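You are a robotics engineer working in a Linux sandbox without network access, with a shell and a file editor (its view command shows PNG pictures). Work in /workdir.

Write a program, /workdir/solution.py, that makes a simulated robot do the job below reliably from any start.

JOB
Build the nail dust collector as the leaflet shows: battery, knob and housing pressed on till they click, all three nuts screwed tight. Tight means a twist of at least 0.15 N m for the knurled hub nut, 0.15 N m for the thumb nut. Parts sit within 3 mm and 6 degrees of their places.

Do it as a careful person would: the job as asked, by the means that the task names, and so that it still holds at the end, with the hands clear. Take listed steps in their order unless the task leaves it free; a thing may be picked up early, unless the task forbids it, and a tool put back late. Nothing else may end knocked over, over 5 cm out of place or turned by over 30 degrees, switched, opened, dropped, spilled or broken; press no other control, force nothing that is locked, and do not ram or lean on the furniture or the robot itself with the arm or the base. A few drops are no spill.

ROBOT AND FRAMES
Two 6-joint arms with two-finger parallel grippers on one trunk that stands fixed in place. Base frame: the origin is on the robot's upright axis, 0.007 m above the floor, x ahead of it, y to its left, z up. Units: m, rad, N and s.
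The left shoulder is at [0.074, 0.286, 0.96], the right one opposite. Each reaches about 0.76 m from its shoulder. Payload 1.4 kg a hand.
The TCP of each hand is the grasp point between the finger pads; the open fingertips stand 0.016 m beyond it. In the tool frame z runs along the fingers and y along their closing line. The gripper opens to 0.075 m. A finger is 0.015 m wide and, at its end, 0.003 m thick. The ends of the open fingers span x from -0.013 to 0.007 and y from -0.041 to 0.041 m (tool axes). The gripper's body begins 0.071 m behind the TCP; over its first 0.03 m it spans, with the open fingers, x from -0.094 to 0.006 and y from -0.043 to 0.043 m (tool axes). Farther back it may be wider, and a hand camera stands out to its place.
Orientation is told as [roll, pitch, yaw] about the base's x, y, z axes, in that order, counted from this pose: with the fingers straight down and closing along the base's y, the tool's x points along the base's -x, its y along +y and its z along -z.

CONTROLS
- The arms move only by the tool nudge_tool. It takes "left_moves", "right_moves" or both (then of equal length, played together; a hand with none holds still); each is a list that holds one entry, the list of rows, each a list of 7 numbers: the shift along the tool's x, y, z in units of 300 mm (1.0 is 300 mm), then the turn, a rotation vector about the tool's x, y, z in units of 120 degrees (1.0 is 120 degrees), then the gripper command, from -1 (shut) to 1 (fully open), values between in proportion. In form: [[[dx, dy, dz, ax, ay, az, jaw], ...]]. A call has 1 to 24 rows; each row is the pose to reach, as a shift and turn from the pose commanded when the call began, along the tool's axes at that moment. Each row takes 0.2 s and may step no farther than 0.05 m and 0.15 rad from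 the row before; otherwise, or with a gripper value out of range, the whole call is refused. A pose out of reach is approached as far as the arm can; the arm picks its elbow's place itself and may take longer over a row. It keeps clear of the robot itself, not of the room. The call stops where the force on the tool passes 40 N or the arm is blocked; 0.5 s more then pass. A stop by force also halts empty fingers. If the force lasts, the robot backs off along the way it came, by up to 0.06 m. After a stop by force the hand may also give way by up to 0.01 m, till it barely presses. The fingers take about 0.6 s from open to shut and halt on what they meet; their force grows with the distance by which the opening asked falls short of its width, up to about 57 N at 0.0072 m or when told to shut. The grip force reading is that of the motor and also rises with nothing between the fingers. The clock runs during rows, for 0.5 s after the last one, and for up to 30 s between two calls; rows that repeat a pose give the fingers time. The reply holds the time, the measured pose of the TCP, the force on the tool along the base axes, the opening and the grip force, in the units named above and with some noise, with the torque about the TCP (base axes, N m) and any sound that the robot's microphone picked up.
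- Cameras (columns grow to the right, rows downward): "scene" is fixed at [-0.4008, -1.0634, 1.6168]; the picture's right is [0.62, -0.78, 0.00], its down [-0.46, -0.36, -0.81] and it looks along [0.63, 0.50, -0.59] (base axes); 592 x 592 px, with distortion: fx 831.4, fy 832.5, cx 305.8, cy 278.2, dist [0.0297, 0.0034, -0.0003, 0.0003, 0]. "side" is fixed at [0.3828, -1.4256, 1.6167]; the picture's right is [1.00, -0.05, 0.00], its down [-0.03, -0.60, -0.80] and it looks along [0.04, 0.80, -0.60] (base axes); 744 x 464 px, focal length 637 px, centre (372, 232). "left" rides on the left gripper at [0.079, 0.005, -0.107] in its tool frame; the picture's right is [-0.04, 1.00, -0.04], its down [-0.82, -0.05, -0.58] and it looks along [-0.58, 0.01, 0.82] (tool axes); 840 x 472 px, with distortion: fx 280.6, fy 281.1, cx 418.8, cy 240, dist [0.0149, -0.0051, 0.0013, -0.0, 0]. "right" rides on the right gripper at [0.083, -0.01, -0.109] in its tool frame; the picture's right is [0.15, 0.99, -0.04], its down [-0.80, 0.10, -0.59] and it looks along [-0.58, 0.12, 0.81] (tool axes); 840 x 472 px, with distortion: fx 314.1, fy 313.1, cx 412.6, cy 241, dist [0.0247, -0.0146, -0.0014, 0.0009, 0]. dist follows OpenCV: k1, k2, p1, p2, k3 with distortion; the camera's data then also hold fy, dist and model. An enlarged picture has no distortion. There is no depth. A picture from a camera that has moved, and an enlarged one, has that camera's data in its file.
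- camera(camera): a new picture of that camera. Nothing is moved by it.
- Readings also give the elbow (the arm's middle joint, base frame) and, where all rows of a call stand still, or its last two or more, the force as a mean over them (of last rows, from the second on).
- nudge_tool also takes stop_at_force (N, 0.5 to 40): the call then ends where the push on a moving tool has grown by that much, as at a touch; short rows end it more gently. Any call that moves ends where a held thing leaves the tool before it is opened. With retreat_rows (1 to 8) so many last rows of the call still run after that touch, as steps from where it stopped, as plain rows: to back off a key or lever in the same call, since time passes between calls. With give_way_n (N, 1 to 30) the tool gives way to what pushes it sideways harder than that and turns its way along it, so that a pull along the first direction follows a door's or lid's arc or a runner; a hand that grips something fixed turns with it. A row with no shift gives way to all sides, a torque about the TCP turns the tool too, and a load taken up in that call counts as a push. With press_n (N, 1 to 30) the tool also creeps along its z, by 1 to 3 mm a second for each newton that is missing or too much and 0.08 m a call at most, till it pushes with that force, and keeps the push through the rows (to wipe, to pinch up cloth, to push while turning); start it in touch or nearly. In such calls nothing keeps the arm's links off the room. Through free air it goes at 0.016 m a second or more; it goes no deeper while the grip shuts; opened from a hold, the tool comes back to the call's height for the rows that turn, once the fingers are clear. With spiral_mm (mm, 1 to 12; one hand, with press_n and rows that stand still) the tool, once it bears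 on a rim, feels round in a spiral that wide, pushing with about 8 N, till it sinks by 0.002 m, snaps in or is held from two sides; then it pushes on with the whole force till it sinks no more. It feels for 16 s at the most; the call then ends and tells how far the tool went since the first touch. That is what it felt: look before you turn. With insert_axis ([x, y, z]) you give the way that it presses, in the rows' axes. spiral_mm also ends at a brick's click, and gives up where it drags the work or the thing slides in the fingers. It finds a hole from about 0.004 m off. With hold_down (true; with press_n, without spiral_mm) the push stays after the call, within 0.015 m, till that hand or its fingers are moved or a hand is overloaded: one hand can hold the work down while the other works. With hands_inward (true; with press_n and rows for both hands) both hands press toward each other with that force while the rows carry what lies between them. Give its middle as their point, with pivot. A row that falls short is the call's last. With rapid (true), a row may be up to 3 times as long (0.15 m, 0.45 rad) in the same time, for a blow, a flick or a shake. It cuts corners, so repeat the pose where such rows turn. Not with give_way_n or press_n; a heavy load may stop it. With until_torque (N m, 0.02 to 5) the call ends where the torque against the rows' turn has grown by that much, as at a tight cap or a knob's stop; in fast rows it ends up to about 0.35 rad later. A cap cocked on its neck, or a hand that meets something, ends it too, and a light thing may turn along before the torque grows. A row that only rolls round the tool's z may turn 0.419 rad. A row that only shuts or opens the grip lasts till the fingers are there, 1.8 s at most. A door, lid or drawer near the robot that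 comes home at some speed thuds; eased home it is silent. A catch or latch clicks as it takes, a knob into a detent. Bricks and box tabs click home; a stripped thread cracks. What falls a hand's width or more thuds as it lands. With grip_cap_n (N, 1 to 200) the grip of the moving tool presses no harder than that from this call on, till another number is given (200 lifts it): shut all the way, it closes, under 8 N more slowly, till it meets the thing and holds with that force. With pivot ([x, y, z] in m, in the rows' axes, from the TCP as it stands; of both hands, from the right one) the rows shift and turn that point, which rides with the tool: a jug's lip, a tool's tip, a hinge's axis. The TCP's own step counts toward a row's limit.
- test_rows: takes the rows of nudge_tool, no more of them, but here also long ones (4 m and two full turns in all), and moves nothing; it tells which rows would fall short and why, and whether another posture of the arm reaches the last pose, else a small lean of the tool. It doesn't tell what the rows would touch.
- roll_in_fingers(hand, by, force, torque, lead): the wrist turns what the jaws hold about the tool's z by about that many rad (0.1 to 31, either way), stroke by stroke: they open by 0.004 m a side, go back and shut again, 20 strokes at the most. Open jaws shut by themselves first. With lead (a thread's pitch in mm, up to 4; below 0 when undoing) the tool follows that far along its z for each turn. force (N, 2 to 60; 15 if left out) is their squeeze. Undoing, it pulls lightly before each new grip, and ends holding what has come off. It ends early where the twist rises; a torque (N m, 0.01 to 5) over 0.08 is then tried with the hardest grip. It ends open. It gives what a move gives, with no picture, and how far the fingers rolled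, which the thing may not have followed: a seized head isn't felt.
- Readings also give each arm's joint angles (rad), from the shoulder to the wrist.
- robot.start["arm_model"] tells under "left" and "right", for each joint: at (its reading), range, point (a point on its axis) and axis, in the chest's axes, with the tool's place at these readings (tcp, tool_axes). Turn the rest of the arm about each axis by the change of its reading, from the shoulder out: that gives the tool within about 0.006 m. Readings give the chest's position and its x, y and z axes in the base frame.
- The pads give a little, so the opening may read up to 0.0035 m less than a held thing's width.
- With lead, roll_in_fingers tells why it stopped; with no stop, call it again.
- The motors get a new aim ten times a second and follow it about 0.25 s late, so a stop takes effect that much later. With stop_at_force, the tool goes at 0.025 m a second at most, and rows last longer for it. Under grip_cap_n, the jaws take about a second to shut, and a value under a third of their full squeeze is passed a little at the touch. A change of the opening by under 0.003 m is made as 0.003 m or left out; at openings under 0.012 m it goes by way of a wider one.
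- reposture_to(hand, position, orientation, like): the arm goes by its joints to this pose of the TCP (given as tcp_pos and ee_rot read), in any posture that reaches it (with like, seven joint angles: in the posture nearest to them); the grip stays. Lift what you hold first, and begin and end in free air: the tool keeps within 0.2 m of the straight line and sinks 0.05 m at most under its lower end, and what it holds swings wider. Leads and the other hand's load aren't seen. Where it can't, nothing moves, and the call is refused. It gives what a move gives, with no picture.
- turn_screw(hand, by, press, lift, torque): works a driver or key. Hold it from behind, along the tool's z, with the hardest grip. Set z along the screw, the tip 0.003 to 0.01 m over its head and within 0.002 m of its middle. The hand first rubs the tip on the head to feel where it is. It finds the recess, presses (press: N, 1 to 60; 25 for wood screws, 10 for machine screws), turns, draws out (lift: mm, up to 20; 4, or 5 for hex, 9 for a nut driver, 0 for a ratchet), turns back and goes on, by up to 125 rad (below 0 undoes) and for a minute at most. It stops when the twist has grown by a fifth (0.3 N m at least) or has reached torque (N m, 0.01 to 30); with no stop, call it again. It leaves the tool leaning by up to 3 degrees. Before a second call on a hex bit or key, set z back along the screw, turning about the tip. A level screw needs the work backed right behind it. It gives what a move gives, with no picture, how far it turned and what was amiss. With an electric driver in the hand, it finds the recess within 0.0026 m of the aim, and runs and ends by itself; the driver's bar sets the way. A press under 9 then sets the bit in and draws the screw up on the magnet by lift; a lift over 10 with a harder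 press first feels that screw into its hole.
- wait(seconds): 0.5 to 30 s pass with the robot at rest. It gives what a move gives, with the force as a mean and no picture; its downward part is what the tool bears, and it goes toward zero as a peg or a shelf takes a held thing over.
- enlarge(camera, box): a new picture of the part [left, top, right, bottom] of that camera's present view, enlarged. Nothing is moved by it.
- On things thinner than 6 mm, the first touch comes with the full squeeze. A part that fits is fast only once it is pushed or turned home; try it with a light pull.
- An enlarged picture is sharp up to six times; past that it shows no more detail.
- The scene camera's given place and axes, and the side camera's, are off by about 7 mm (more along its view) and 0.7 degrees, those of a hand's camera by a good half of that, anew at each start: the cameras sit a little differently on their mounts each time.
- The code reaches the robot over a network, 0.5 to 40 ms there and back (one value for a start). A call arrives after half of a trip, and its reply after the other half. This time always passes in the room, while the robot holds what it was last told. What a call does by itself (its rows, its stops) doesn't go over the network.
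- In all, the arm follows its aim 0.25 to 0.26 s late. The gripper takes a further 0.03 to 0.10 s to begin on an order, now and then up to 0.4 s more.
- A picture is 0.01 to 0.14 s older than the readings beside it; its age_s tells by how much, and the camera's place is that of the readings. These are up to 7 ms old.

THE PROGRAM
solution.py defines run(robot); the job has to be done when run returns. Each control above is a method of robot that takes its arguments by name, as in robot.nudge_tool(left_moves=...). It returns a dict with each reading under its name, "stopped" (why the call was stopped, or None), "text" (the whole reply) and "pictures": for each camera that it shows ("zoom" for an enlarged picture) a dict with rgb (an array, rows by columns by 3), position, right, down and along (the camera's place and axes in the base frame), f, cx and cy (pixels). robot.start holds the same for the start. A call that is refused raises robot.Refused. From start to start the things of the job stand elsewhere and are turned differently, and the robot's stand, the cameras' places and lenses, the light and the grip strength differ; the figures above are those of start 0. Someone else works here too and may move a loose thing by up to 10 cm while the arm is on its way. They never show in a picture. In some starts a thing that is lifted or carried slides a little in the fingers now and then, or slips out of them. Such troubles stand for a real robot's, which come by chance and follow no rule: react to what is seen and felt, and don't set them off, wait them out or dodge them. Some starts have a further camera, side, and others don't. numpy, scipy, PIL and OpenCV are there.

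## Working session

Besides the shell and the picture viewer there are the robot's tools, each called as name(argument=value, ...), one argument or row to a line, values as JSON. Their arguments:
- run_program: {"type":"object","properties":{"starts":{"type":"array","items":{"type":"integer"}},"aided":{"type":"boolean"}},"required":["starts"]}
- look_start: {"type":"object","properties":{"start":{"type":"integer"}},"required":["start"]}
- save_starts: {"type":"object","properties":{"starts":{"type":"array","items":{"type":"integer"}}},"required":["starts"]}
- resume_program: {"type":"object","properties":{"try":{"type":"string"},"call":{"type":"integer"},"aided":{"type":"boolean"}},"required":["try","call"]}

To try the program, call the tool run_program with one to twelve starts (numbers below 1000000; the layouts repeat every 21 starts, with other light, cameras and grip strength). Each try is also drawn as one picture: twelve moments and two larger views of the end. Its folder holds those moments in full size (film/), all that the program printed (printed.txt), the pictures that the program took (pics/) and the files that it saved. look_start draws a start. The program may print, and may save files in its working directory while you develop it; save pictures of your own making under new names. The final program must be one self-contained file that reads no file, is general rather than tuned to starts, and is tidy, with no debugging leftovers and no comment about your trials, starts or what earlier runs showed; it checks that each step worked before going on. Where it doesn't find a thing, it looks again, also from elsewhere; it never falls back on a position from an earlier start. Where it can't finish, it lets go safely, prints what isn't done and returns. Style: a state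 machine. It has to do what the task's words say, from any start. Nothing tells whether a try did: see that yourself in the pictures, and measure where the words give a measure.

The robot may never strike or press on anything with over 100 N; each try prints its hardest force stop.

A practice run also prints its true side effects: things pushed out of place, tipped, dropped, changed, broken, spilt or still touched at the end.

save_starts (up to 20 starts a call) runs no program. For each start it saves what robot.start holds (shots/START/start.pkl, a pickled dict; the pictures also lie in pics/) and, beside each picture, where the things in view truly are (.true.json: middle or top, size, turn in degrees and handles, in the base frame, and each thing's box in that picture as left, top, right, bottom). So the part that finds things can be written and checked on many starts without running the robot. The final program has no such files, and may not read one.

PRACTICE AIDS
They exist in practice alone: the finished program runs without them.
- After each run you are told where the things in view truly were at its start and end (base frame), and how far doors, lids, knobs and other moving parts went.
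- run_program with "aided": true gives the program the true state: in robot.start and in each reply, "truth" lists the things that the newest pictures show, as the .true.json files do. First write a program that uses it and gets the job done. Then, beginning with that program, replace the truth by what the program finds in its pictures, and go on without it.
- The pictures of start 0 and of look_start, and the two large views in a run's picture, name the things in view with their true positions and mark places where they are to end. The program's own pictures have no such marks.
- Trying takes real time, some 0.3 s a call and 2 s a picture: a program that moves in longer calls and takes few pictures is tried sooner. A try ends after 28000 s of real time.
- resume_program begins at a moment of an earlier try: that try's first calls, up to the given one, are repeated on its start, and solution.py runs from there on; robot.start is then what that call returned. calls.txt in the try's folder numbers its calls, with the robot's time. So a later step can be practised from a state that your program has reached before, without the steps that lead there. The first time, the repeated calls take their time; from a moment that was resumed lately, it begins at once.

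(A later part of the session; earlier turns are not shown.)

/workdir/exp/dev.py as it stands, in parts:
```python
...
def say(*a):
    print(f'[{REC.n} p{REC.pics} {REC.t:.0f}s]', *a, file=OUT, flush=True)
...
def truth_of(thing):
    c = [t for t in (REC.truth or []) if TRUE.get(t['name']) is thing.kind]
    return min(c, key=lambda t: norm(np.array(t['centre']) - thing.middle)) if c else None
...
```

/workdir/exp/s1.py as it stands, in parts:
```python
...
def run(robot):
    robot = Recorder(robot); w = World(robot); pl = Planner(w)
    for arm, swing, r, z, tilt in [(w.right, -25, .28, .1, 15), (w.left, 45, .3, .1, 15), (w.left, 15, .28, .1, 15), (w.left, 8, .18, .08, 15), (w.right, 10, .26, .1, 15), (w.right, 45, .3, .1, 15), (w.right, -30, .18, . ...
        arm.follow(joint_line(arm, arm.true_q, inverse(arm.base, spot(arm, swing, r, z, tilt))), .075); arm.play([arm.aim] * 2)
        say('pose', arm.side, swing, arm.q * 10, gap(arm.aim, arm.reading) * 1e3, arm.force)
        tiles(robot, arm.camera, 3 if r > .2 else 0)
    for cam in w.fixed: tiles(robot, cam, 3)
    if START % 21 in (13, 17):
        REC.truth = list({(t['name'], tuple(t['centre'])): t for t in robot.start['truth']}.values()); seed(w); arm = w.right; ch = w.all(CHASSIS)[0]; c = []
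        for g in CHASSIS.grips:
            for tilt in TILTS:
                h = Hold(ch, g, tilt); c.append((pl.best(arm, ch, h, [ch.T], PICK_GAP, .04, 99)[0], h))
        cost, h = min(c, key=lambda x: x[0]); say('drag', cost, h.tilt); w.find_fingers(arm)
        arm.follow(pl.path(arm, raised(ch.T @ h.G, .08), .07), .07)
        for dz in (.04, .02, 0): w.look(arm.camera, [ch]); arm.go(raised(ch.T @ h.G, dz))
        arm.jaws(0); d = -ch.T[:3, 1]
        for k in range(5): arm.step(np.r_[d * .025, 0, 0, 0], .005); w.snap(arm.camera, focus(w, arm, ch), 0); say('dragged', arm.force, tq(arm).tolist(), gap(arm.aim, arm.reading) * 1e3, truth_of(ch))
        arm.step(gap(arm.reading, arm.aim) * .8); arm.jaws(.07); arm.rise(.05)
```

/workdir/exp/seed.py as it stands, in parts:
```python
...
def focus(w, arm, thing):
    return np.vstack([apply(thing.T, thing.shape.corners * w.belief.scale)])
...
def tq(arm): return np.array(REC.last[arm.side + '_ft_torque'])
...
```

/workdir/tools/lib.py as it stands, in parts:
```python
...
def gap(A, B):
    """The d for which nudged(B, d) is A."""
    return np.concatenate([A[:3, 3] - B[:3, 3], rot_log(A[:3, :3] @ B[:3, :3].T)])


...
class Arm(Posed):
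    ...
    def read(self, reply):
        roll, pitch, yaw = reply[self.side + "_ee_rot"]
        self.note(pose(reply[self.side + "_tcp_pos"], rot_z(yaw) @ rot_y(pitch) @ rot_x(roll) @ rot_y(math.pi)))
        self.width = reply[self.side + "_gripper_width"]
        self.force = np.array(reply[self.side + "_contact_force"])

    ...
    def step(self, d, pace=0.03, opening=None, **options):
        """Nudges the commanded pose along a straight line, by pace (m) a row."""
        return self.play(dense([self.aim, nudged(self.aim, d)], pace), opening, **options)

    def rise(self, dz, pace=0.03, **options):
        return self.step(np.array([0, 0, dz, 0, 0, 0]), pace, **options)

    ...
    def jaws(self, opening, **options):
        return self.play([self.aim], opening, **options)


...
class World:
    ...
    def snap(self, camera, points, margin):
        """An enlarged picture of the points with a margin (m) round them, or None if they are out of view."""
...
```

run_program(
  starts=[105,106,107,108,109,110,111,112,113,118,122],
  aided=true,
)

```text
start 105: the program ran to its end; ended at 19 s after 86 calls; force stops 0; side effects: none; picture: runs/013_start105/film.png
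truly, at the start (base frame, m): collector chassis middle [0.565, -0.288, 0.754], turned -107.0 degrees; fan damper middle [0.756, -0.055, 0.739], turned -82.0 degrees; fan damper middle [0.556, 0.006, 0.746], turned -6.0 degrees; fan damper middle [0.554, 0.148, 0.739], turned -147.0 degrees; fan damper middle [0.421, -0.034, 0.739], turned -46.0 degrees; fan motor middle [0.448, -0.166, 0.76], turned 7.0 degrees; impeller middle [0.632, -0.132, 0.749], turned 14.0 degrees; pleated filter middle [0.545, -0.539, 0.753], turned 84.0 degrees; top grille middle [0.481, -0.704, 0.749], turned 137.0 degrees; battery pack middle [0.378, -0.294, 0.75], turned 25.0 degrees; speed knob middle [0.327, -0.73, 0.741], turned 180.0 degrees; knurled hub nut middle [0.431, -0.337, 0.739], turned -26.0 degrees; fan housing middle [0.661, 0.008, 0.784], turned 86.0 degrees; thumb nut middle [0.334, -0.645, 0.747], turned -168.0 degrees; thumb nut middle [0.35, -0.396, 0.739], turned 42.0 degrees; filter board middle [0.474, -0.575, 0.737], turned -110.0 degrees
truly, at the end (base frame, m): collector chassis middle [0.565, -0.288, 0.754], turned -107.0 degrees; fan damper middle [0.756, -0.055, 0.739], turned -82.0 degrees; fan damper middle [0.556, 0.006, 0.746], turned -6.0 degrees; fan damper middle [0.554, 0.148, 0.739], turned -147.0 degrees; fan damper middle [0.421, -0.034, 0.739], turned -46.0 degrees; fan motor middle [0.448, -0.166, 0.76], turned 7.0 degrees; impeller middle [0.632, -0.132, 0.749], turned 14.0 degrees; pleated filter middle [0.545, -0.539, 0.753], turned 84.0 degrees; top grille middle [0.481, -0.704, 0.749], turned 137.0 degrees; battery pack middle [0.378, -0.294, 0.75], turned 25.0 degrees; speed knob middle [0.327, -0.73, 0.741], turned 180.0 degrees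; knurled hub nut middle [0.431, -0.337, 0.739], turned -26.0 degrees; fan housing middle [0.661, 0.008, 0.784], turned 86.0 degrees; thumb nut middle [0.334, -0.645, 0.747], turned -168.0 degrees; thumb nut middle [0.35, -0.396, 0.739], turned 42.0 degrees; filter board middle [0.474, -0.575, 0.737], turned -110.0 degrees

start 106: the program ran to its end; ended at 20 s after 86 calls; force stops 0; side effects: none; picture: runs/013_start106/film.png
truly, at the start (base frame, m): collector chassis middle [0.595, -0.165, 0.769], turned -85.0 degrees; fan damper middle [0.39, 0.033, 0.762], turned 138.0 degrees; fan damper middle [0.34, 0.22, 0.754], turned -130.0 degrees; fan damper middle [0.469, 0.363, 0.754], turned 167.0 degrees; fan damper middle [0.405, 0.273, 0.754], turned -132.0 degrees; fan motor middle [0.452, -0.219, 0.771], turned -13.0 degrees; impeller middle [0.483, 0.04, 0.765], turned 70.0 degrees; pleated filter middle [0.671, -0.353, 0.769], turned 91.0 degrees; top grille middle [0.677, -0.501, 0.765], turned 12.0 degrees; battery pack middle [0.415, -0.33, 0.77], turned -173.0 degrees; speed knob middle [0.424, -0.111, 0.756], turned -150.0 degrees; knurled hub nut middle [0.504, -0.584, 0.762], turned -157.0 degrees; fan housing middle [0.567, 0.185, 0.8], turned -80.0 degrees; thumb nut middle [0.593, -0.627, 0.755], turned 60.0 degrees; thumb nut middle [0.459, -0.5, 0.763], turned -103.0 degrees; fan board middle [0.534, 0.112, 0.752], turned -84.0 degrees
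truly, at the end (base frame, m): collector chassis middle [0.595, -0.165, 0.769], turned -85.0 degrees; fan damper middle [0.39, 0.033, 0.762], turned 138.0 degrees; fan damper middle [0.34, 0.22, 0.754], turned -130.0 degrees; fan damper middle [0.469, 0.363, 0.754], turned 167.0 degrees; fan damper middle [0.405, 0.273, 0.754], turned -132.0 degrees; fan motor middle [0.452, -0.219, 0.771], turned -13.0 degrees; impeller middle [0.483, 0.04, 0.765], turned 70.0 degrees; pleated filter middle [0.671, -0.353, 0.769], turned 91.0 degrees; top grille middle [0.677, -0.501, 0.765], turned 12.0 degrees; battery pack middle [0.415, -0.33, 0.77], turned -173.0 degrees; speed knob middle [0.424, -0.111, 0.756], turned -150.0 degrees; knurled hub nut middle [0.504, -0.584, 0.762], turned -157.0 degrees; fan housing middle [0.567, 0.185, 0.8], turned -80.0 degrees; thumb nut middle [0.593, -0.627, 0.755], turned 60.0 degrees; thumb nut middle [0.459, -0.5, 0.763], turned -103.0 degrees; fan board middle [0.534, 0.112, 0.752], turned -84.0 degrees

start 107: the program ran to its end; ended at 19 s after 86 calls; force stops 0; side effects: none; picture: runs/013_start107/film.png
truly, at the start (base frame, m): collector chassis middle [0.498, -0.21, 0.764], turned -99.0 degrees; fan damper middle [0.379, -0.095, 0.749], turned 70.0 degrees; fan damper middle [0.344, -0.218, 0.749], turned 175.0 degrees; fan damper middle [0.356, 0.141, 0.749], turned 153.0 degrees; fan damper middle [0.346, -0.034, 0.756], turned 99.0 degrees; fan motor middle [0.42, 0.026, 0.774], turned -180.0 degrees; impeller middle [0.584, -0.043, 0.76], turned 90.0 degrees; pleated filter middle [0.484, -0.396, 0.764], turned 74.0 degrees; top grille middle [0.469, -0.62, 0.76], turned -144.0 degrees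; battery pack middle [0.238, -0.509, 0.764], turned 169.0 degrees; speed knob middle [0.312, -0.255, 0.751], turned 59.0 degrees; knurled hub nut middle [0.291, -0.417, 0.757], turned -159.0 degrees; fan housing middle [0.588, 0.146, 0.794], turned -100.0 degrees; thumb nut middle [0.385, -0.235, 0.749], turned 51.0 degrees; thumb nut middle [0.312, -0.655, 0.749], turned -85.0 degrees; filter board middle [0.418, -0.472, 0.747], turned -101.0 degrees
truly, at the end (base frame, m): collector chassis middle [0.498, -0.21, 0.764], turned -99.0 degrees; fan damper middle [0.379, -0.095, 0.749], turned 70.0 degrees; fan damper middle [0.344, -0.218, 0.749], turned 175.0 degrees; fan damper middle [0.356, 0.141, 0.749], turned 153.0 degrees; fan damper middle [0.346, -0.034, 0.756], turned 99.0 degrees; fan motor middle [0.42, 0.026, 0.774], turned -180.0 degrees; impeller middle [0.584, -0.043, 0.76], turned 90.0 degrees; pleated filter middle [0.484, -0.396, 0.764], turned 74.0 degrees; top grille middle [0.469, -0.62, 0.76], turned -144.0 degrees; battery pack middle [0.238, -0.509, 0.764], turned 169.0 degrees; speed knob middle [0.312, -0.255, 0.751], turned 59.0 degrees; knurled hub nut middle [0.291, -0.417, 0.757], turned -159.0 degrees; fan housing middle [0.588, 0.146, 0.794], turned -100.0 degrees; thumb nut middle [0.385, -0.235, 0.749], turned 51.0 degrees; thumb nut middle [0.312, -0.655, 0.749], turned -85.0 degrees; filter board middle [0.418, -0.472, 0.747], turned -101.0 degrees

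start 108: the program ran to its end; ended at 20 s after 86 calls; force stops 0; side effects: none; picture: runs/013_start108/film.png
truly, at the start (base frame, m): collector chassis middle [0.487, -0.101, 0.761], turned -106.0 degrees; fan damper middle [0.406, 0.32, 0.754], turned 113.0 degrees; fan damper middle [0.646, 0.112, 0.746], turned 78.0 degrees; fan damper middle [0.426, 0.407, 0.745], turned -28.0 degrees; fan damper middle [0.365, 0.334, 0.754], turned -177.0 degrees; fan motor middle [0.379, 0.145, 0.771], turned 79.0 degrees; impeller middle [0.502, 0.082, 0.757], turned -161.0 degrees; pleated filter middle [0.326, -0.073, 0.752], turned -102.0 degrees; top grille middle [0.461, -0.5, 0.757], turned -65.0 degrees; battery pack middle [0.214, -0.383, 0.763], turned 168.0 degrees; speed knob middle [0.338, -0.35, 0.756], turned 81.0 degrees; knurled hub nut middle [0.387, -0.29, 0.754], turned -177.0 degrees; fan housing middle [0.579, 0.219, 0.791], turned 32.0 degrees; thumb nut middle [0.281, -0.55, 0.746], turned -38.0 degrees; thumb nut middle [0.373, -0.238, 0.755], turned -83.0 degrees; filter board middle [0.384, -0.36, 0.744], turned -102.0 degrees
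truly, at the end (base frame, m): collector chassis middle [0.487, -0.101, 0.761], turned -106.0 degrees; fan damper middle [0.406, 0.32, 0.754], turned 113.0 degrees; fan damper middle [0.646, 0.112, 0.746], turned 78.0 degrees; fan damper middle [0.426, 0.407, 0.745], turned -28.0 degrees; fan damper middle [0.365, 0.334, 0.754], turned -177.0 degrees; fan motor middle [0.379, 0.145, 0.771], turned 79.0 degrees; impeller middle [0.502, 0.082, 0.757], turned -161.0 degrees; pleated filter middle [0.326, -0.073, 0.752], turned -102.0 degrees; top grille middle [0.461, -0.5, 0.757], turned -65.0 degrees; battery pack middle [0.214, -0.383, 0.763], turned 168.0 degrees; speed knob middle [0.338, -0.35, 0.756], turned 81.0 degrees; knurled hub nut middle [0.387, -0.29, 0.754], turned -177.0 degrees; fan housing middle [0.579, 0.219, 0.791], turned 32.0 degrees; thumb nut middle [0.281, -0.55, 0.746], turned -38.0 degrees; thumb nut middle [0.373, -0.238, 0.755], turned -83.0 degrees; filter board middle [0.384, -0.36, 0.744], turned -102.0 degrees

start 109: the program ran to its end; ended at 19 s after 86 calls; force stops 0; side effects: none; picture: runs/013_start109/film.png
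truly, at the start (base frame, m): collector chassis middle [0.467, -0.175, 0.754], turned -81.0 degrees; fan damper middle [0.348, -0.048, 0.748], turned -39.0 degrees; fan damper middle [0.272, 0.083, 0.748], turned -9.0 degrees; fan damper middle [0.321, 0.248, 0.739], turned 123.0 degrees; fan damper middle [0.28, -0.001, 0.748], turned 99.0 degrees; fan motor middle [0.305, -0.166, 0.756], turned -120.0 degrees; impeller middle [0.502, 0.01, 0.751], turned 10.0 degrees; pleated filter middle [0.524, -0.373, 0.754], turned 6.0 degrees; top grille middle [0.567, -0.52, 0.751], turned -70.0 degrees; battery pack middle [0.439, -0.394, 0.758], turned -72.0 degrees; speed knob middle [0.295, -0.464, 0.741], turned -3.0 degrees; knurled hub nut middle [0.363, -0.294, 0.74], turned 122.0 degrees; fan housing middle [0.508, 0.148, 0.784], turned 25.0 degrees; thumb nut middle [0.397, -0.666, 0.74], turned 132.0 degrees; thumb nut middle [0.528, -0.652, 0.74], turned 153.0 degrees; fan board middle [0.408, 0.078, 0.738], turned -82.0 degrees
truly, at the end (base frame, m): collector chassis middle [0.467, -0.175, 0.754], turned -81.0 degrees; fan damper middle [0.348, -0.048, 0.748], turned -39.0 degrees; fan damper middle [0.272, 0.083, 0.748], turned -9.0 degrees; fan damper middle [0.321, 0.248, 0.739], turned 123.0 degrees; fan damper middle [0.28, -0.001, 0.748], turned 99.0 degrees; fan motor middle [0.305, -0.166, 0.756], turned -120.0 degrees; impeller middle [0.502, 0.01, 0.751], turned 10.0 degrees; pleated filter middle [0.524, -0.373, 0.754], turned 6.0 degrees; top grille middle [0.567, -0.52, 0.751], turned -70.0 degrees; battery pack middle [0.439, -0.394, 0.758], turned -72.0 degrees; speed knob middle [0.295, -0.464, 0.741], turned -3.0 degrees; knurled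 hub nut middle [0.363, -0.294, 0.74], turned 122.0 degrees; fan housing middle [0.508, 0.148, 0.784], turned 25.0 degrees; thumb nut middle [0.397, -0.666, 0.74], turned 132.0 degrees; thumb nut middle [0.528, -0.652, 0.74], turned 153.0 degrees; fan board middle [0.408, 0.078, 0.738], turned -82.0 degrees

start 110: the program ran to its end; ended at 19 s after 86 calls; force stops 0; side effects: none; picture: runs/013_start110/film.png
truly, at the start (base frame, m): collector chassis middle [0.502, -0.073, 0.767], turned -97.0 degrees; fan damper middle [0.324, 0.218, 0.752], turned 134.0 degrees; fan damper middle [0.537, 0.378, 0.752], turned 109.0 degrees; fan damper middle [0.377, 0.271, 0.76], turned 11.0 degrees; fan damper middle [0.401, -0.021, 0.752], turned 4.0 degrees; fan motor middle [0.39, 0.077, 0.777], turned -138.0 degrees; impeller middle [0.594, 0.112, 0.764], turned -43.0 degrees; pleated filter middle [0.564, -0.301, 0.767], turned 149.0 degrees; top grille middle [0.557, -0.461, 0.764], turned 44.0 degrees; battery pack middle [0.347, -0.451, 0.771], turned -127.0 degrees; speed knob middle [0.338, -0.392, 0.763], turned -123.0 degrees; knurled hub nut middle [0.625, -0.071, 0.752], turned -79.0 degrees; fan housing middle [0.536, 0.255, 0.798], turned -172.0 degrees; thumb nut middle [0.282, -0.526, 0.753], turned 160.0 degrees; thumb nut middle [0.423, -0.55, 0.753], turned -107.0 degrees; fan board middle [0.5, 0.204, 0.751], turned -96.0 degrees
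truly, at the end (base frame, m): collector chassis middle [0.502, -0.073, 0.767], turned -97.0 degrees; fan damper middle [0.324, 0.218, 0.752], turned 134.0 degrees; fan damper middle [0.537, 0.378, 0.752], turned 109.0 degrees; fan damper middle [0.377, 0.271, 0.76], turned 11.0 degrees; fan damper middle [0.401, -0.021, 0.752], turned 4.0 degrees; fan motor middle [0.39, 0.077, 0.777], turned -138.0 degrees; impeller middle [0.594, 0.112, 0.764], turned -43.0 degrees; pleated filter middle [0.564, -0.301, 0.767], turned 149.0 degrees; top grille middle [0.557, -0.461, 0.764], turned 44.0 degrees; battery pack middle [0.347, -0.451, 0.771], turned -127.0 degrees; speed knob middle [0.338, -0.392, 0.763], turned -123.0 degrees; knurled hub nut middle [0.625, -0.071, 0.752], turned -79.0 degrees; fan housing middle [0.536, 0.255, 0.798], turned -172.0 degrees; thumb nut middle [0.282, -0.526, 0.753], turned 160.0 degrees; thumb nut middle [0.423, -0.55, 0.753], turned -107.0 degrees; filter board middle [0.467, -0.345, 0.751], turned -108.0 degrees

start 111: the program ran to its end; ended at 19 s after 86 calls; force stops 0; side effects: none; picture: runs/013_start111/film.png
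truly, at the start (base frame, m): collector chassis middle [0.532, -0.125, 0.77], turned -98.0 degrees; fan damper middle [0.38, 0.163, 0.755], turned 85.0 degrees; fan damper middle [0.384, -0.053, 0.755], turned -6.0 degrees; fan damper middle [0.374, 0.051, 0.755], turned -103.0 degrees; fan damper middle [0.521, 0.157, 0.762], turned 175.0 degrees; fan motor middle [0.525, 0.05, 0.779], turned -22.0 degrees; impeller middle [0.639, 0.056, 0.766], turned -129.0 degrees; pleated filter middle [0.59, -0.342, 0.769], turned 145.0 degrees; top grille middle [0.534, -0.486, 0.766], turned 111.0 degrees; battery pack middle [0.373, -0.342, 0.773], turned 171.0 degrees; speed knob middle [0.401, -0.121, 0.757], turned -21.0 degrees; knurled hub nut middle [0.405, -0.585, 0.755], turned 179.0 degrees; fan housing middle [0.684, 0.187, 0.799], turned -161.0 degrees; thumb nut middle [0.455, -0.37, 0.763], turned -72.0 degrees; thumb nut middle [0.428, -0.204, 0.756], turned -178.0 degrees; fan board middle [0.563, 0.141, 0.753], turned -98.0 degrees
truly, at the end (base frame, m): collector chassis middle [0.532, -0.125, 0.77], turned -98.0 degrees; fan damper middle [0.38, 0.163, 0.755], turned 85.0 degrees; fan damper middle [0.384, -0.053, 0.755], turned -6.0 degrees; fan damper middle [0.374, 0.051, 0.755], turned -103.0 degrees; fan damper middle [0.521, 0.157, 0.762], turned 175.0 degrees; fan motor middle [0.525, 0.05, 0.779], turned -22.0 degrees; impeller middle [0.639, 0.056, 0.766], turned -129.0 degrees; pleated filter middle [0.59, -0.342, 0.769], turned 145.0 degrees; top grille middle [0.534, -0.486, 0.766], turned 111.0 degrees; battery pack middle [0.373, -0.342, 0.773], turned 171.0 degrees; speed knob middle [0.401, -0.121, 0.757], turned -21.0 degrees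; knurled hub nut middle [0.405, -0.585, 0.755], turned 179.0 degrees; fan housing middle [0.684, 0.187, 0.799], turned -161.0 degrees; thumb nut middle [0.455, -0.37, 0.763], turned -72.0 degrees; thumb nut middle [0.428, -0.204, 0.756], turned -178.0 degrees; filter board middle [0.512, -0.393, 0.753], turned -94.0 degrees

start 112: the program ran to its end; ended at 20 s after 86 calls; force stops 0; side effects: none; picture: runs/013_start112/film.png
truly, at the start (base frame, m): collector chassis middle [0.562, -0.171, 0.757], turned -90.0 degrees; fan damper middle [0.355, -0.058, 0.742], turned -118.0 degrees; fan damper middle [0.357, 0.195, 0.742], turned 32.0 degrees; fan damper middle [0.379, 0.244, 0.75], turned -15.0 degrees; fan damper middle [0.351, -0.154, 0.742], turned -34.0 degrees; fan motor middle [0.457, 0.031, 0.767], turned 51.0 degrees; impeller middle [0.592, 0.026, 0.753], turned -120.0 degrees; pleated filter middle [0.601, -0.382, 0.757], turned 78.0 degrees; top grille middle [0.561, -0.567, 0.753], turned 80.0 degrees; battery pack middle [0.411, -0.061, 0.757], turned -112.0 degrees; speed knob middle [0.393, -0.245, 0.744], turned 106.0 degrees; knurled hub nut middle [0.449, -0.168, 0.742], turned 60.0 degrees; fan housing middle [0.555, 0.186, 0.787], turned -29.0 degrees; thumb nut middle [0.408, -0.453, 0.751], turned 34.0 degrees; thumb nut middle [0.526, -0.352, 0.751], turned 8.0 degrees; filter board middle [0.517, -0.468, 0.741], turned -96.0 degrees
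truly, at the end (base frame, m): collector chassis middle [0.562, -0.171, 0.757], turned -90.0 degrees; fan damper middle [0.355, -0.058, 0.742], turned -118.0 degrees; fan damper middle [0.357, 0.195, 0.742], turned 32.0 degrees; fan damper middle [0.379, 0.244, 0.75], turned -15.0 degrees; fan damper middle [0.351, -0.154, 0.742], turned -34.0 degrees; fan motor middle [0.457, 0.031, 0.767], turned 51.0 degrees; impeller middle [0.592, 0.026, 0.753], turned -120.0 degrees; pleated filter middle [0.601, -0.382, 0.757], turned 78.0 degrees; top grille middle [0.561, -0.567, 0.753], turned 80.0 degrees; battery pack middle [0.411, -0.061, 0.757], turned -112.0 degrees; speed knob middle [0.393, -0.245, 0.744], turned 106.0 degrees; knurled hub nut middle [0.449, -0.168, 0.742], turned 60.0 degrees; fan housing middle [0.555, 0.186, 0.787], turned -29.0 degrees; thumb nut middle [0.408, -0.453, 0.751], turned 34.0 degrees; thumb nut middle [0.526, -0.352, 0.751], turned 8.0 degrees; filter board middle [0.517, -0.468, 0.741], turned -96.0 degrees

start 113: the program ran to its end; ended at 19 s after 86 calls; force stops 0; side effects: none; picture: runs/013_start113/film.png
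truly, at the start (base frame, m): collector chassis middle [0.458, -0.297, 0.767], turned -100.0 degrees; fan damper middle [0.322, 0.093, 0.75], turned 139.0 degrees; fan damper middle [0.61, -0.04, 0.758], turned 45.0 degrees; fan damper middle [0.353, 0.03, 0.758], turned 175.0 degrees; fan damper middle [0.392, 0.068, 0.758], turned 107.0 degrees; fan motor middle [0.442, 0.207, 0.774], turned -111.0 degrees; impeller middle [0.5, -0.092, 0.762], turned -126.0 degrees; pleated filter middle [0.475, -0.52, 0.766], turned -17.0 degrees; top grille middle [0.455, -0.674, 0.762], turned 168.0 degrees; battery pack middle [0.274, -0.438, 0.77], turned 77.0 degrees; speed knob middle [0.344, -0.271, 0.753], turned 100.0 degrees; knurled hub nut middle [0.225, -0.571, 0.759], turned -25.0 degrees; fan housing middle [0.558, 0.064, 0.799], turned 77.0 degrees; thumb nut middle [0.339, -0.333, 0.751], turned -51.0 degrees; thumb nut middle [0.214, -0.644, 0.759], turned 88.0 degrees; fan board middle [0.488, 0.003, 0.749], turned -103.0 degrees
truly, at the end (base frame, m): collector chassis middle [0.458, -0.297, 0.767], turned -100.0 degrees; fan damper middle [0.322, 0.093, 0.75], turned 139.0 degrees; fan damper middle [0.61, -0.04, 0.758], turned 45.0 degrees; fan damper middle [0.353, 0.03, 0.758], turned 175.0 degrees; fan damper middle [0.392, 0.068, 0.758], turned 107.0 degrees; fan motor middle [0.442, 0.207, 0.774], turned -111.0 degrees; impeller middle [0.5, -0.092, 0.762], turned -126.0 degrees; pleated filter middle [0.475, -0.52, 0.766], turned -17.0 degrees; top grille middle [0.455, -0.674, 0.762], turned 168.0 degrees; battery pack middle [0.274, -0.438, 0.77], turned 77.0 degrees; speed knob middle [0.344, -0.271, 0.753], turned 100.0 degrees; knurled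 hub nut middle [0.225, -0.571, 0.759], turned -25.0 degrees; fan housing middle [0.558, 0.064, 0.799], turned 77.0 degrees; thumb nut middle [0.339, -0.333, 0.751], turned -51.0 degrees; thumb nut middle [0.214, -0.644, 0.759], turned 88.0 degrees; filter board middle [0.366, -0.564, 0.749], turned -108.0 degrees

start 118: the program ran to its end; ended at 40 s after 108 calls; force stops 0; side effects: none; picture: runs/013_start118/film.png
truly, at the start (base frame, m): collector chassis middle [0.508, -0.253, 0.755], turned -107.0 degrees; fan damper middle [0.368, 0.06, 0.738], turned 116.0 degrees; fan damper middle [0.342, -0.009, 0.738], turned -50.0 degrees; fan damper middle [0.35, -0.184, 0.738], turned 46.0 degrees; fan damper middle [0.35, -0.224, 0.738], turned 171.0 degrees; fan motor middle [0.491, -0.029, 0.765], turned -114.0 degrees; impeller middle [0.605, -0.054, 0.75], turned 140.0 degrees; pleated filter middle [0.465, -0.452, 0.754], turned 92.0 degrees; top grille middle [0.517, -0.614, 0.75], turned 58.0 degrees; battery pack middle [0.37, -0.449, 0.758], turned -41.0 degrees; speed knob middle [0.293, -0.494, 0.749], turned -56.0 degrees; knurled hub nut middle [0.259, -0.508, 0.739], turned -141.0 degrees; fan housing middle [0.6, 0.081, 0.787], turned 77.0 degrees; thumb nut middle [0.381, -0.251, 0.739], turned 160.0 degrees; thumb nut middle [0.313, -0.578, 0.748], turned 22.0 degrees; filter board middle [0.425, -0.535, 0.737], turned -89.0 degrees
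truly, at the end (base frame, m): collector chassis middle [0.433, -0.227, 0.755], turned -110.0 degrees; fan damper middle [0.368, 0.06, 0.738], turned 116.0 degrees; fan damper middle [0.342, -0.009, 0.738], turned -50.0 degrees; fan damper middle [0.35, -0.184, 0.738], turned 46.0 degrees; fan damper middle [0.348, -0.22, 0.738], turned 160.0 degrees; fan motor middle [0.491, -0.029, 0.765], turned -114.0 degrees; impeller middle [0.605, -0.054, 0.75], turned 140.0 degrees; pleated filter middle [0.465, -0.452, 0.754], turned 92.0 degrees; top grille middle [0.517, -0.614, 0.75], turned 58.0 degrees; battery pack middle [0.37, -0.449, 0.758], turned -41.0 degrees; speed knob middle [0.293, -0.494, 0.749], turned -56.0 degrees; knurled hub nut middle [0.259, -0.508, 0.739], turned -141.0 degrees; fan housing middle [0.6, 0.081, 0.787], turned 77.0 degrees; thumb nut middle [0.341, -0.237, 0.739], turned 137.0 degrees; thumb nut middle [0.313, -0.578, 0.748], turned 22.0 degrees; filter board middle [0.425, -0.535, 0.737], turned -89.0 degrees

start 122: the program ran to its end; ended at 40 s after 108 calls; force stops 0; side effects: none; picture: runs/013_start122/film.png
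truly, at the start (base frame, m): collector chassis middle [0.528, -0.163, 0.766], turned -99.0 degrees; fan damper middle [0.54, 0.29, 0.751], turned 127.0 degrees; fan damper middle [0.386, -0.092, 0.751], turned -157.0 degrees; fan damper middle [0.496, 0.32, 0.751], turned -36.0 degrees; fan damper middle [0.385, 0.301, 0.751], turned -152.0 degrees; fan motor middle [0.42, 0.17, 0.775], turned -121.0 degrees; impeller middle [0.626, 0.011, 0.762], turned 117.0 degrees; pleated filter middle [0.566, -0.361, 0.765], turned -77.0 degrees; top grille middle [0.622, -0.549, 0.762], turned 5.0 degrees; battery pack middle [0.416, -0.429, 0.769], turned 95.0 degrees; speed knob middle [0.367, -0.186, 0.753], turned -93.0 degrees; knurled hub nut middle [0.409, -0.135, 0.751], turned 151.0 degrees; fan housing middle [0.63, 0.157, 0.796], turned 102.0 degrees; thumb nut middle [0.353, -0.64, 0.752], turned -115.0 degrees; thumb nut middle [0.564, -0.654, 0.752], turned -88.0 degrees; fan board middle [0.532, 0.106, 0.749], turned -95.0 degrees
truly, at the end (base frame, m): collector chassis middle [0.468, -0.15, 0.766], turned -99.0 degrees; fan damper middle [0.54, 0.29, 0.751], turned 127.0 degrees; fan damper middle [0.386, -0.092, 0.751], turned -157.0 degrees; fan damper middle [0.496, 0.32, 0.751], turned -36.0 degrees; fan damper middle [0.385, 0.301, 0.751], turned -152.0 degrees; fan motor middle [0.42, 0.17, 0.775], turned -121.0 degrees; impeller middle [0.626, 0.011, 0.762], turned 117.0 degrees; pleated filter middle [0.566, -0.361, 0.765], turned -77.0 degrees; top grille middle [0.622, -0.549, 0.762], turned 5.0 degrees; battery pack middle [0.416, -0.429, 0.769], turned 95.0 degrees; speed knob middle [0.367, -0.186, 0.753], turned -93.0 degrees; knurled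 hub nut middle [0.391, -0.132, 0.751], turned 148.0 degrees; fan housing middle [0.63, 0.157, 0.796], turned 102.0 degrees; thumb nut middle [0.353, -0.64, 0.752], turned -115.0 degrees; thumb nut middle [0.564, -0.654, 0.752], turned -88.0 degrees; filter board middle [0.499, -0.443, 0.749], turned -86.0 degrees
```

```bash
cd /workdir && grep -h dragged runs/013_start118/my.txt runs/013_start122/my.txt | cut -c1-210; grep -h pose runs/013_start105/my.txt runs/013_start113/my.txt
```

```text
[97 p77 31s] dragged [ 6.4 -6.9  4.7] [0.85, 0.27, -0.19] [-15.    3.9  -1.1   5.2  61.9  18.7] {'name': 'collector chassis', 'centre': [0.504, -0.253, 0.755], 'size': [0.205, 0.144, 0.045], 'yaw': -108.0, 'til
[99 p78 33s] dragged [ 7.7 -4.7  7. ] [0.55, 0.33, -0.35] [-27.2   4.9  -0.2  19.3 108.8  41.5] {'name': 'collector chassis', 'centre': [0.495, -0.248, 0.755], 'size': [0.205, 0.144, 0.045], 'yaw': -109.0, 'til
[101 p79 34s] dragged [ 8.3 -3.6  2.8] [0.1, 0.05, -0.61] [-36.7   5.2   0.4  30.2 145.5  57.9] {'name': 'collector chassis', 'centre': [0.483, -0.242, 0.755], 'size': [0.205, 0.144, 0.045], 'yaw': -110.0, 'til
[103 p80 36s] dragged [ 7.2 -2.2  3.1] [0.0, -0.36, -0.41] [-38.    5.    1.5  30.6 148.9  54. ] {'name': 'collector chassis', 'centre': [0.46, -0.235, 0.755], 'size': [0.205, 0.144, 0.045], 'yaw': -110.0, 'til
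[105 p81 37s] dragged [ 6.3 -2.3  1.1] [-0.01, -0.32, -0.43] [-35.    4.3   1.8  27.6 137.1  54.7] {'name': 'collector chassis', 'centre': [0.434, -0.227, 0.755], 'size': [0.205, 0.144, 0.045], 'yaw': -110.0, '
[97 p77 31s] dragged [ 5.  -1.5  7.4] [-0.16, 0.38, -0.08] [-18.8   1.5  -2.4   5.5  79.1  -1.3] {'name': 'collector chassis', 'centre': [0.526, -0.163, 0.771], 'size': [0.19, 0.133, 0.042], 'yaw': -99.0, 'tilt
[99 p78 33s] dragged [ 9.2 -4.8 10.3] [0.16, 0.27, -0.04] [-39.6   3.7  -2.8  16.7 158.3  -3.5] {'name': 'collector chassis', 'centre': [0.524, -0.162, 0.776], 'size': [0.19, 0.133, 0.042], 'yaw': -99.0, 'tilt'
[101 p79 34s] dragged [ 9.6 -2.5  9.7] [-0.32, 0.3, -0.09] [-43.1   3.6  -2.5  22.4 173.8  10.6] {'name': 'collector chassis', 'centre': [0.504, -0.158, 0.777], 'size': [0.19, 0.133, 0.042], 'yaw': -100.0, 'til
[103 p80 36s] dragged [ 9.7 -1.8  9.8] [-0.26, 0.27, -0.13] [-41.7   2.7  -2.5  22.  169.8   7.3] {'name': 'collector chassis', 'centre': [0.478, -0.153, 0.777], 'size': [0.19, 0.133, 0.042], 'yaw': -99.0, 'til
[105 p81 37s] dragged [12.2 -2.1 13.2] [-0.38, 0.26, 0.0] [-48.4   2.8  -1.8  27.9 197.5   6.5] {'name': 'collector chassis', 'centre': [0.462, -0.149, 0.778], 'size': [0.19, 0.133, 0.042], 'yaw': -99.0, 'tilt'
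[2 p0 2s] pose right -25 [-4.3  0.1 14.8 13.9 -0.  -0. ] [-2.3  0.2  0.9 -2.5 -0.8 -3.8] [ 0.1 -0.2  0.4]
[14 p10 5s] pose left 45 [-7.9  0.8 14.2 13.9 -0.  -0. ] [ 0.5 -0.1  1.4  0.1  0.1 -3.4] [ 1.  -0.1  0.9]
[26 p20 8s] pose left 15 [-2.6  0.  14.9 13.9  0.   0. ] [ 0.3 -0.3 -0.3  0.6  2.1  0.2] [ 0.8 -0.3  0. ]
[38 p30 10s] pose left 8 [-1.4 -3.9 18.8 13.9 -0.   0. ] [ 1.6 -1.2  0.8 -4.4 -3.2  0.3] [ 0.7 -0.3  0.9]
[41 p31 12s] pose right 10 [ 1.7 -0.8 15.6 13.9 -0.1 -0.1] [ 0.7 -0.2  0.1 -5.3  2.3 -6.8] [-0.2  0.2 -0.2]
[53 p41 15s] pose right 45 [ 7.9  0.8 14.1 13.9 -0.  -0. ] [ 0.5  0.  -0.3 -2.9  0.2 -2.1] [-0.1 -1.4 -0.1]
[65 p51 18s] pose right -30 [-5.2 -3.9 18.8 13.8  0.1  0.1] [-0.1  1.1  0.7  6.3  1.2 11.7] [-0.6 -0.5  0.3]
[2 p0 2s] pose right -25 [-4.4  0.  14.8 14.   0.   0. ] [ 1.6  0.1 -0.5 -0.7 -6.1  2.2] [-1.1  0.4 -0.3]
[14 p10 5s] pose left 45 [-7.8  0.8 14.  14.   0.   0. ] [-1.  -0.5 -0.6 -1.3 -1.3 -3.4] [ 1.3 -0.6  0.3]
[26 p20 8s] pose left 15 [-2.6  0.  14.9 13.9  0.   0. ] [ 0.1 -0.3  1.1 -0.5 -1.7  2.2] [0.2 0.1 0.3]
[38 p30 10s] pose left 8 [-1.4 -3.8 18.8 13.9 -0.  -0. ] [ 0.3 -0.2 -0.3 -0.2 -1.8 -1.6] [2.  0.5 1.9]
[41 p31 12s] pose right 10 [ 1.7 -0.7 15.6 13.9 -0.  -0. ] [-0.  -0.1  0.1 -1.9 -0.1 -1. ] [-0.5 -0.7  0.3]
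[53 p41 15s] pose right 45 [ 7.8  0.8 14.1 13.9 -0.  -0. ] [ 0.   0.5 -1.2 -3.7  3.7 -1.6] [ 0.  -0.9  0. ]
[65 p51 18s] pose right -30 [-5.2 -3.8 18.8 13.9  0.   0. ] [-0.1  0.3 -0.1  1.8 -0.8  1.9] [ 0.2 -1.2  1.8]
```

```bash
cd /workdir && python - <<'E'
s=open('exp/s1.py').read()
s=s.replace("in (13, 17)","in (18, 11, 12)")
i=s.index("        for k in range(5)")
s=s[:i]+'''        def tell(tag): w.snap(arm.camera, focus(w, arm, ch), 0); t = truth_of(ch); say('lift', tag, arm.force, tq(arm).tolist(), gap(arm.aim, arm.reading) * 1e3, t and (t['centre'], t['tilt'], t['yaw'], t['foot_top_z']))
        tell('shut')
        for k in range(4): arm.rise(.015); tell('up')
        arm.step(np.r_[d * .02, 0, 0, 0], .01); tell('over')
        for k in range(5): arm.rise(-.013); tell('down')
        arm.jaws(.07); arm.rise(.05); tell('end')
'''
open('exp/s1.py','w').write(s)
E
./b exp/dev.py exp/seed.py exp/s1.py
```

```text
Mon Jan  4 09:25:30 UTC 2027
```

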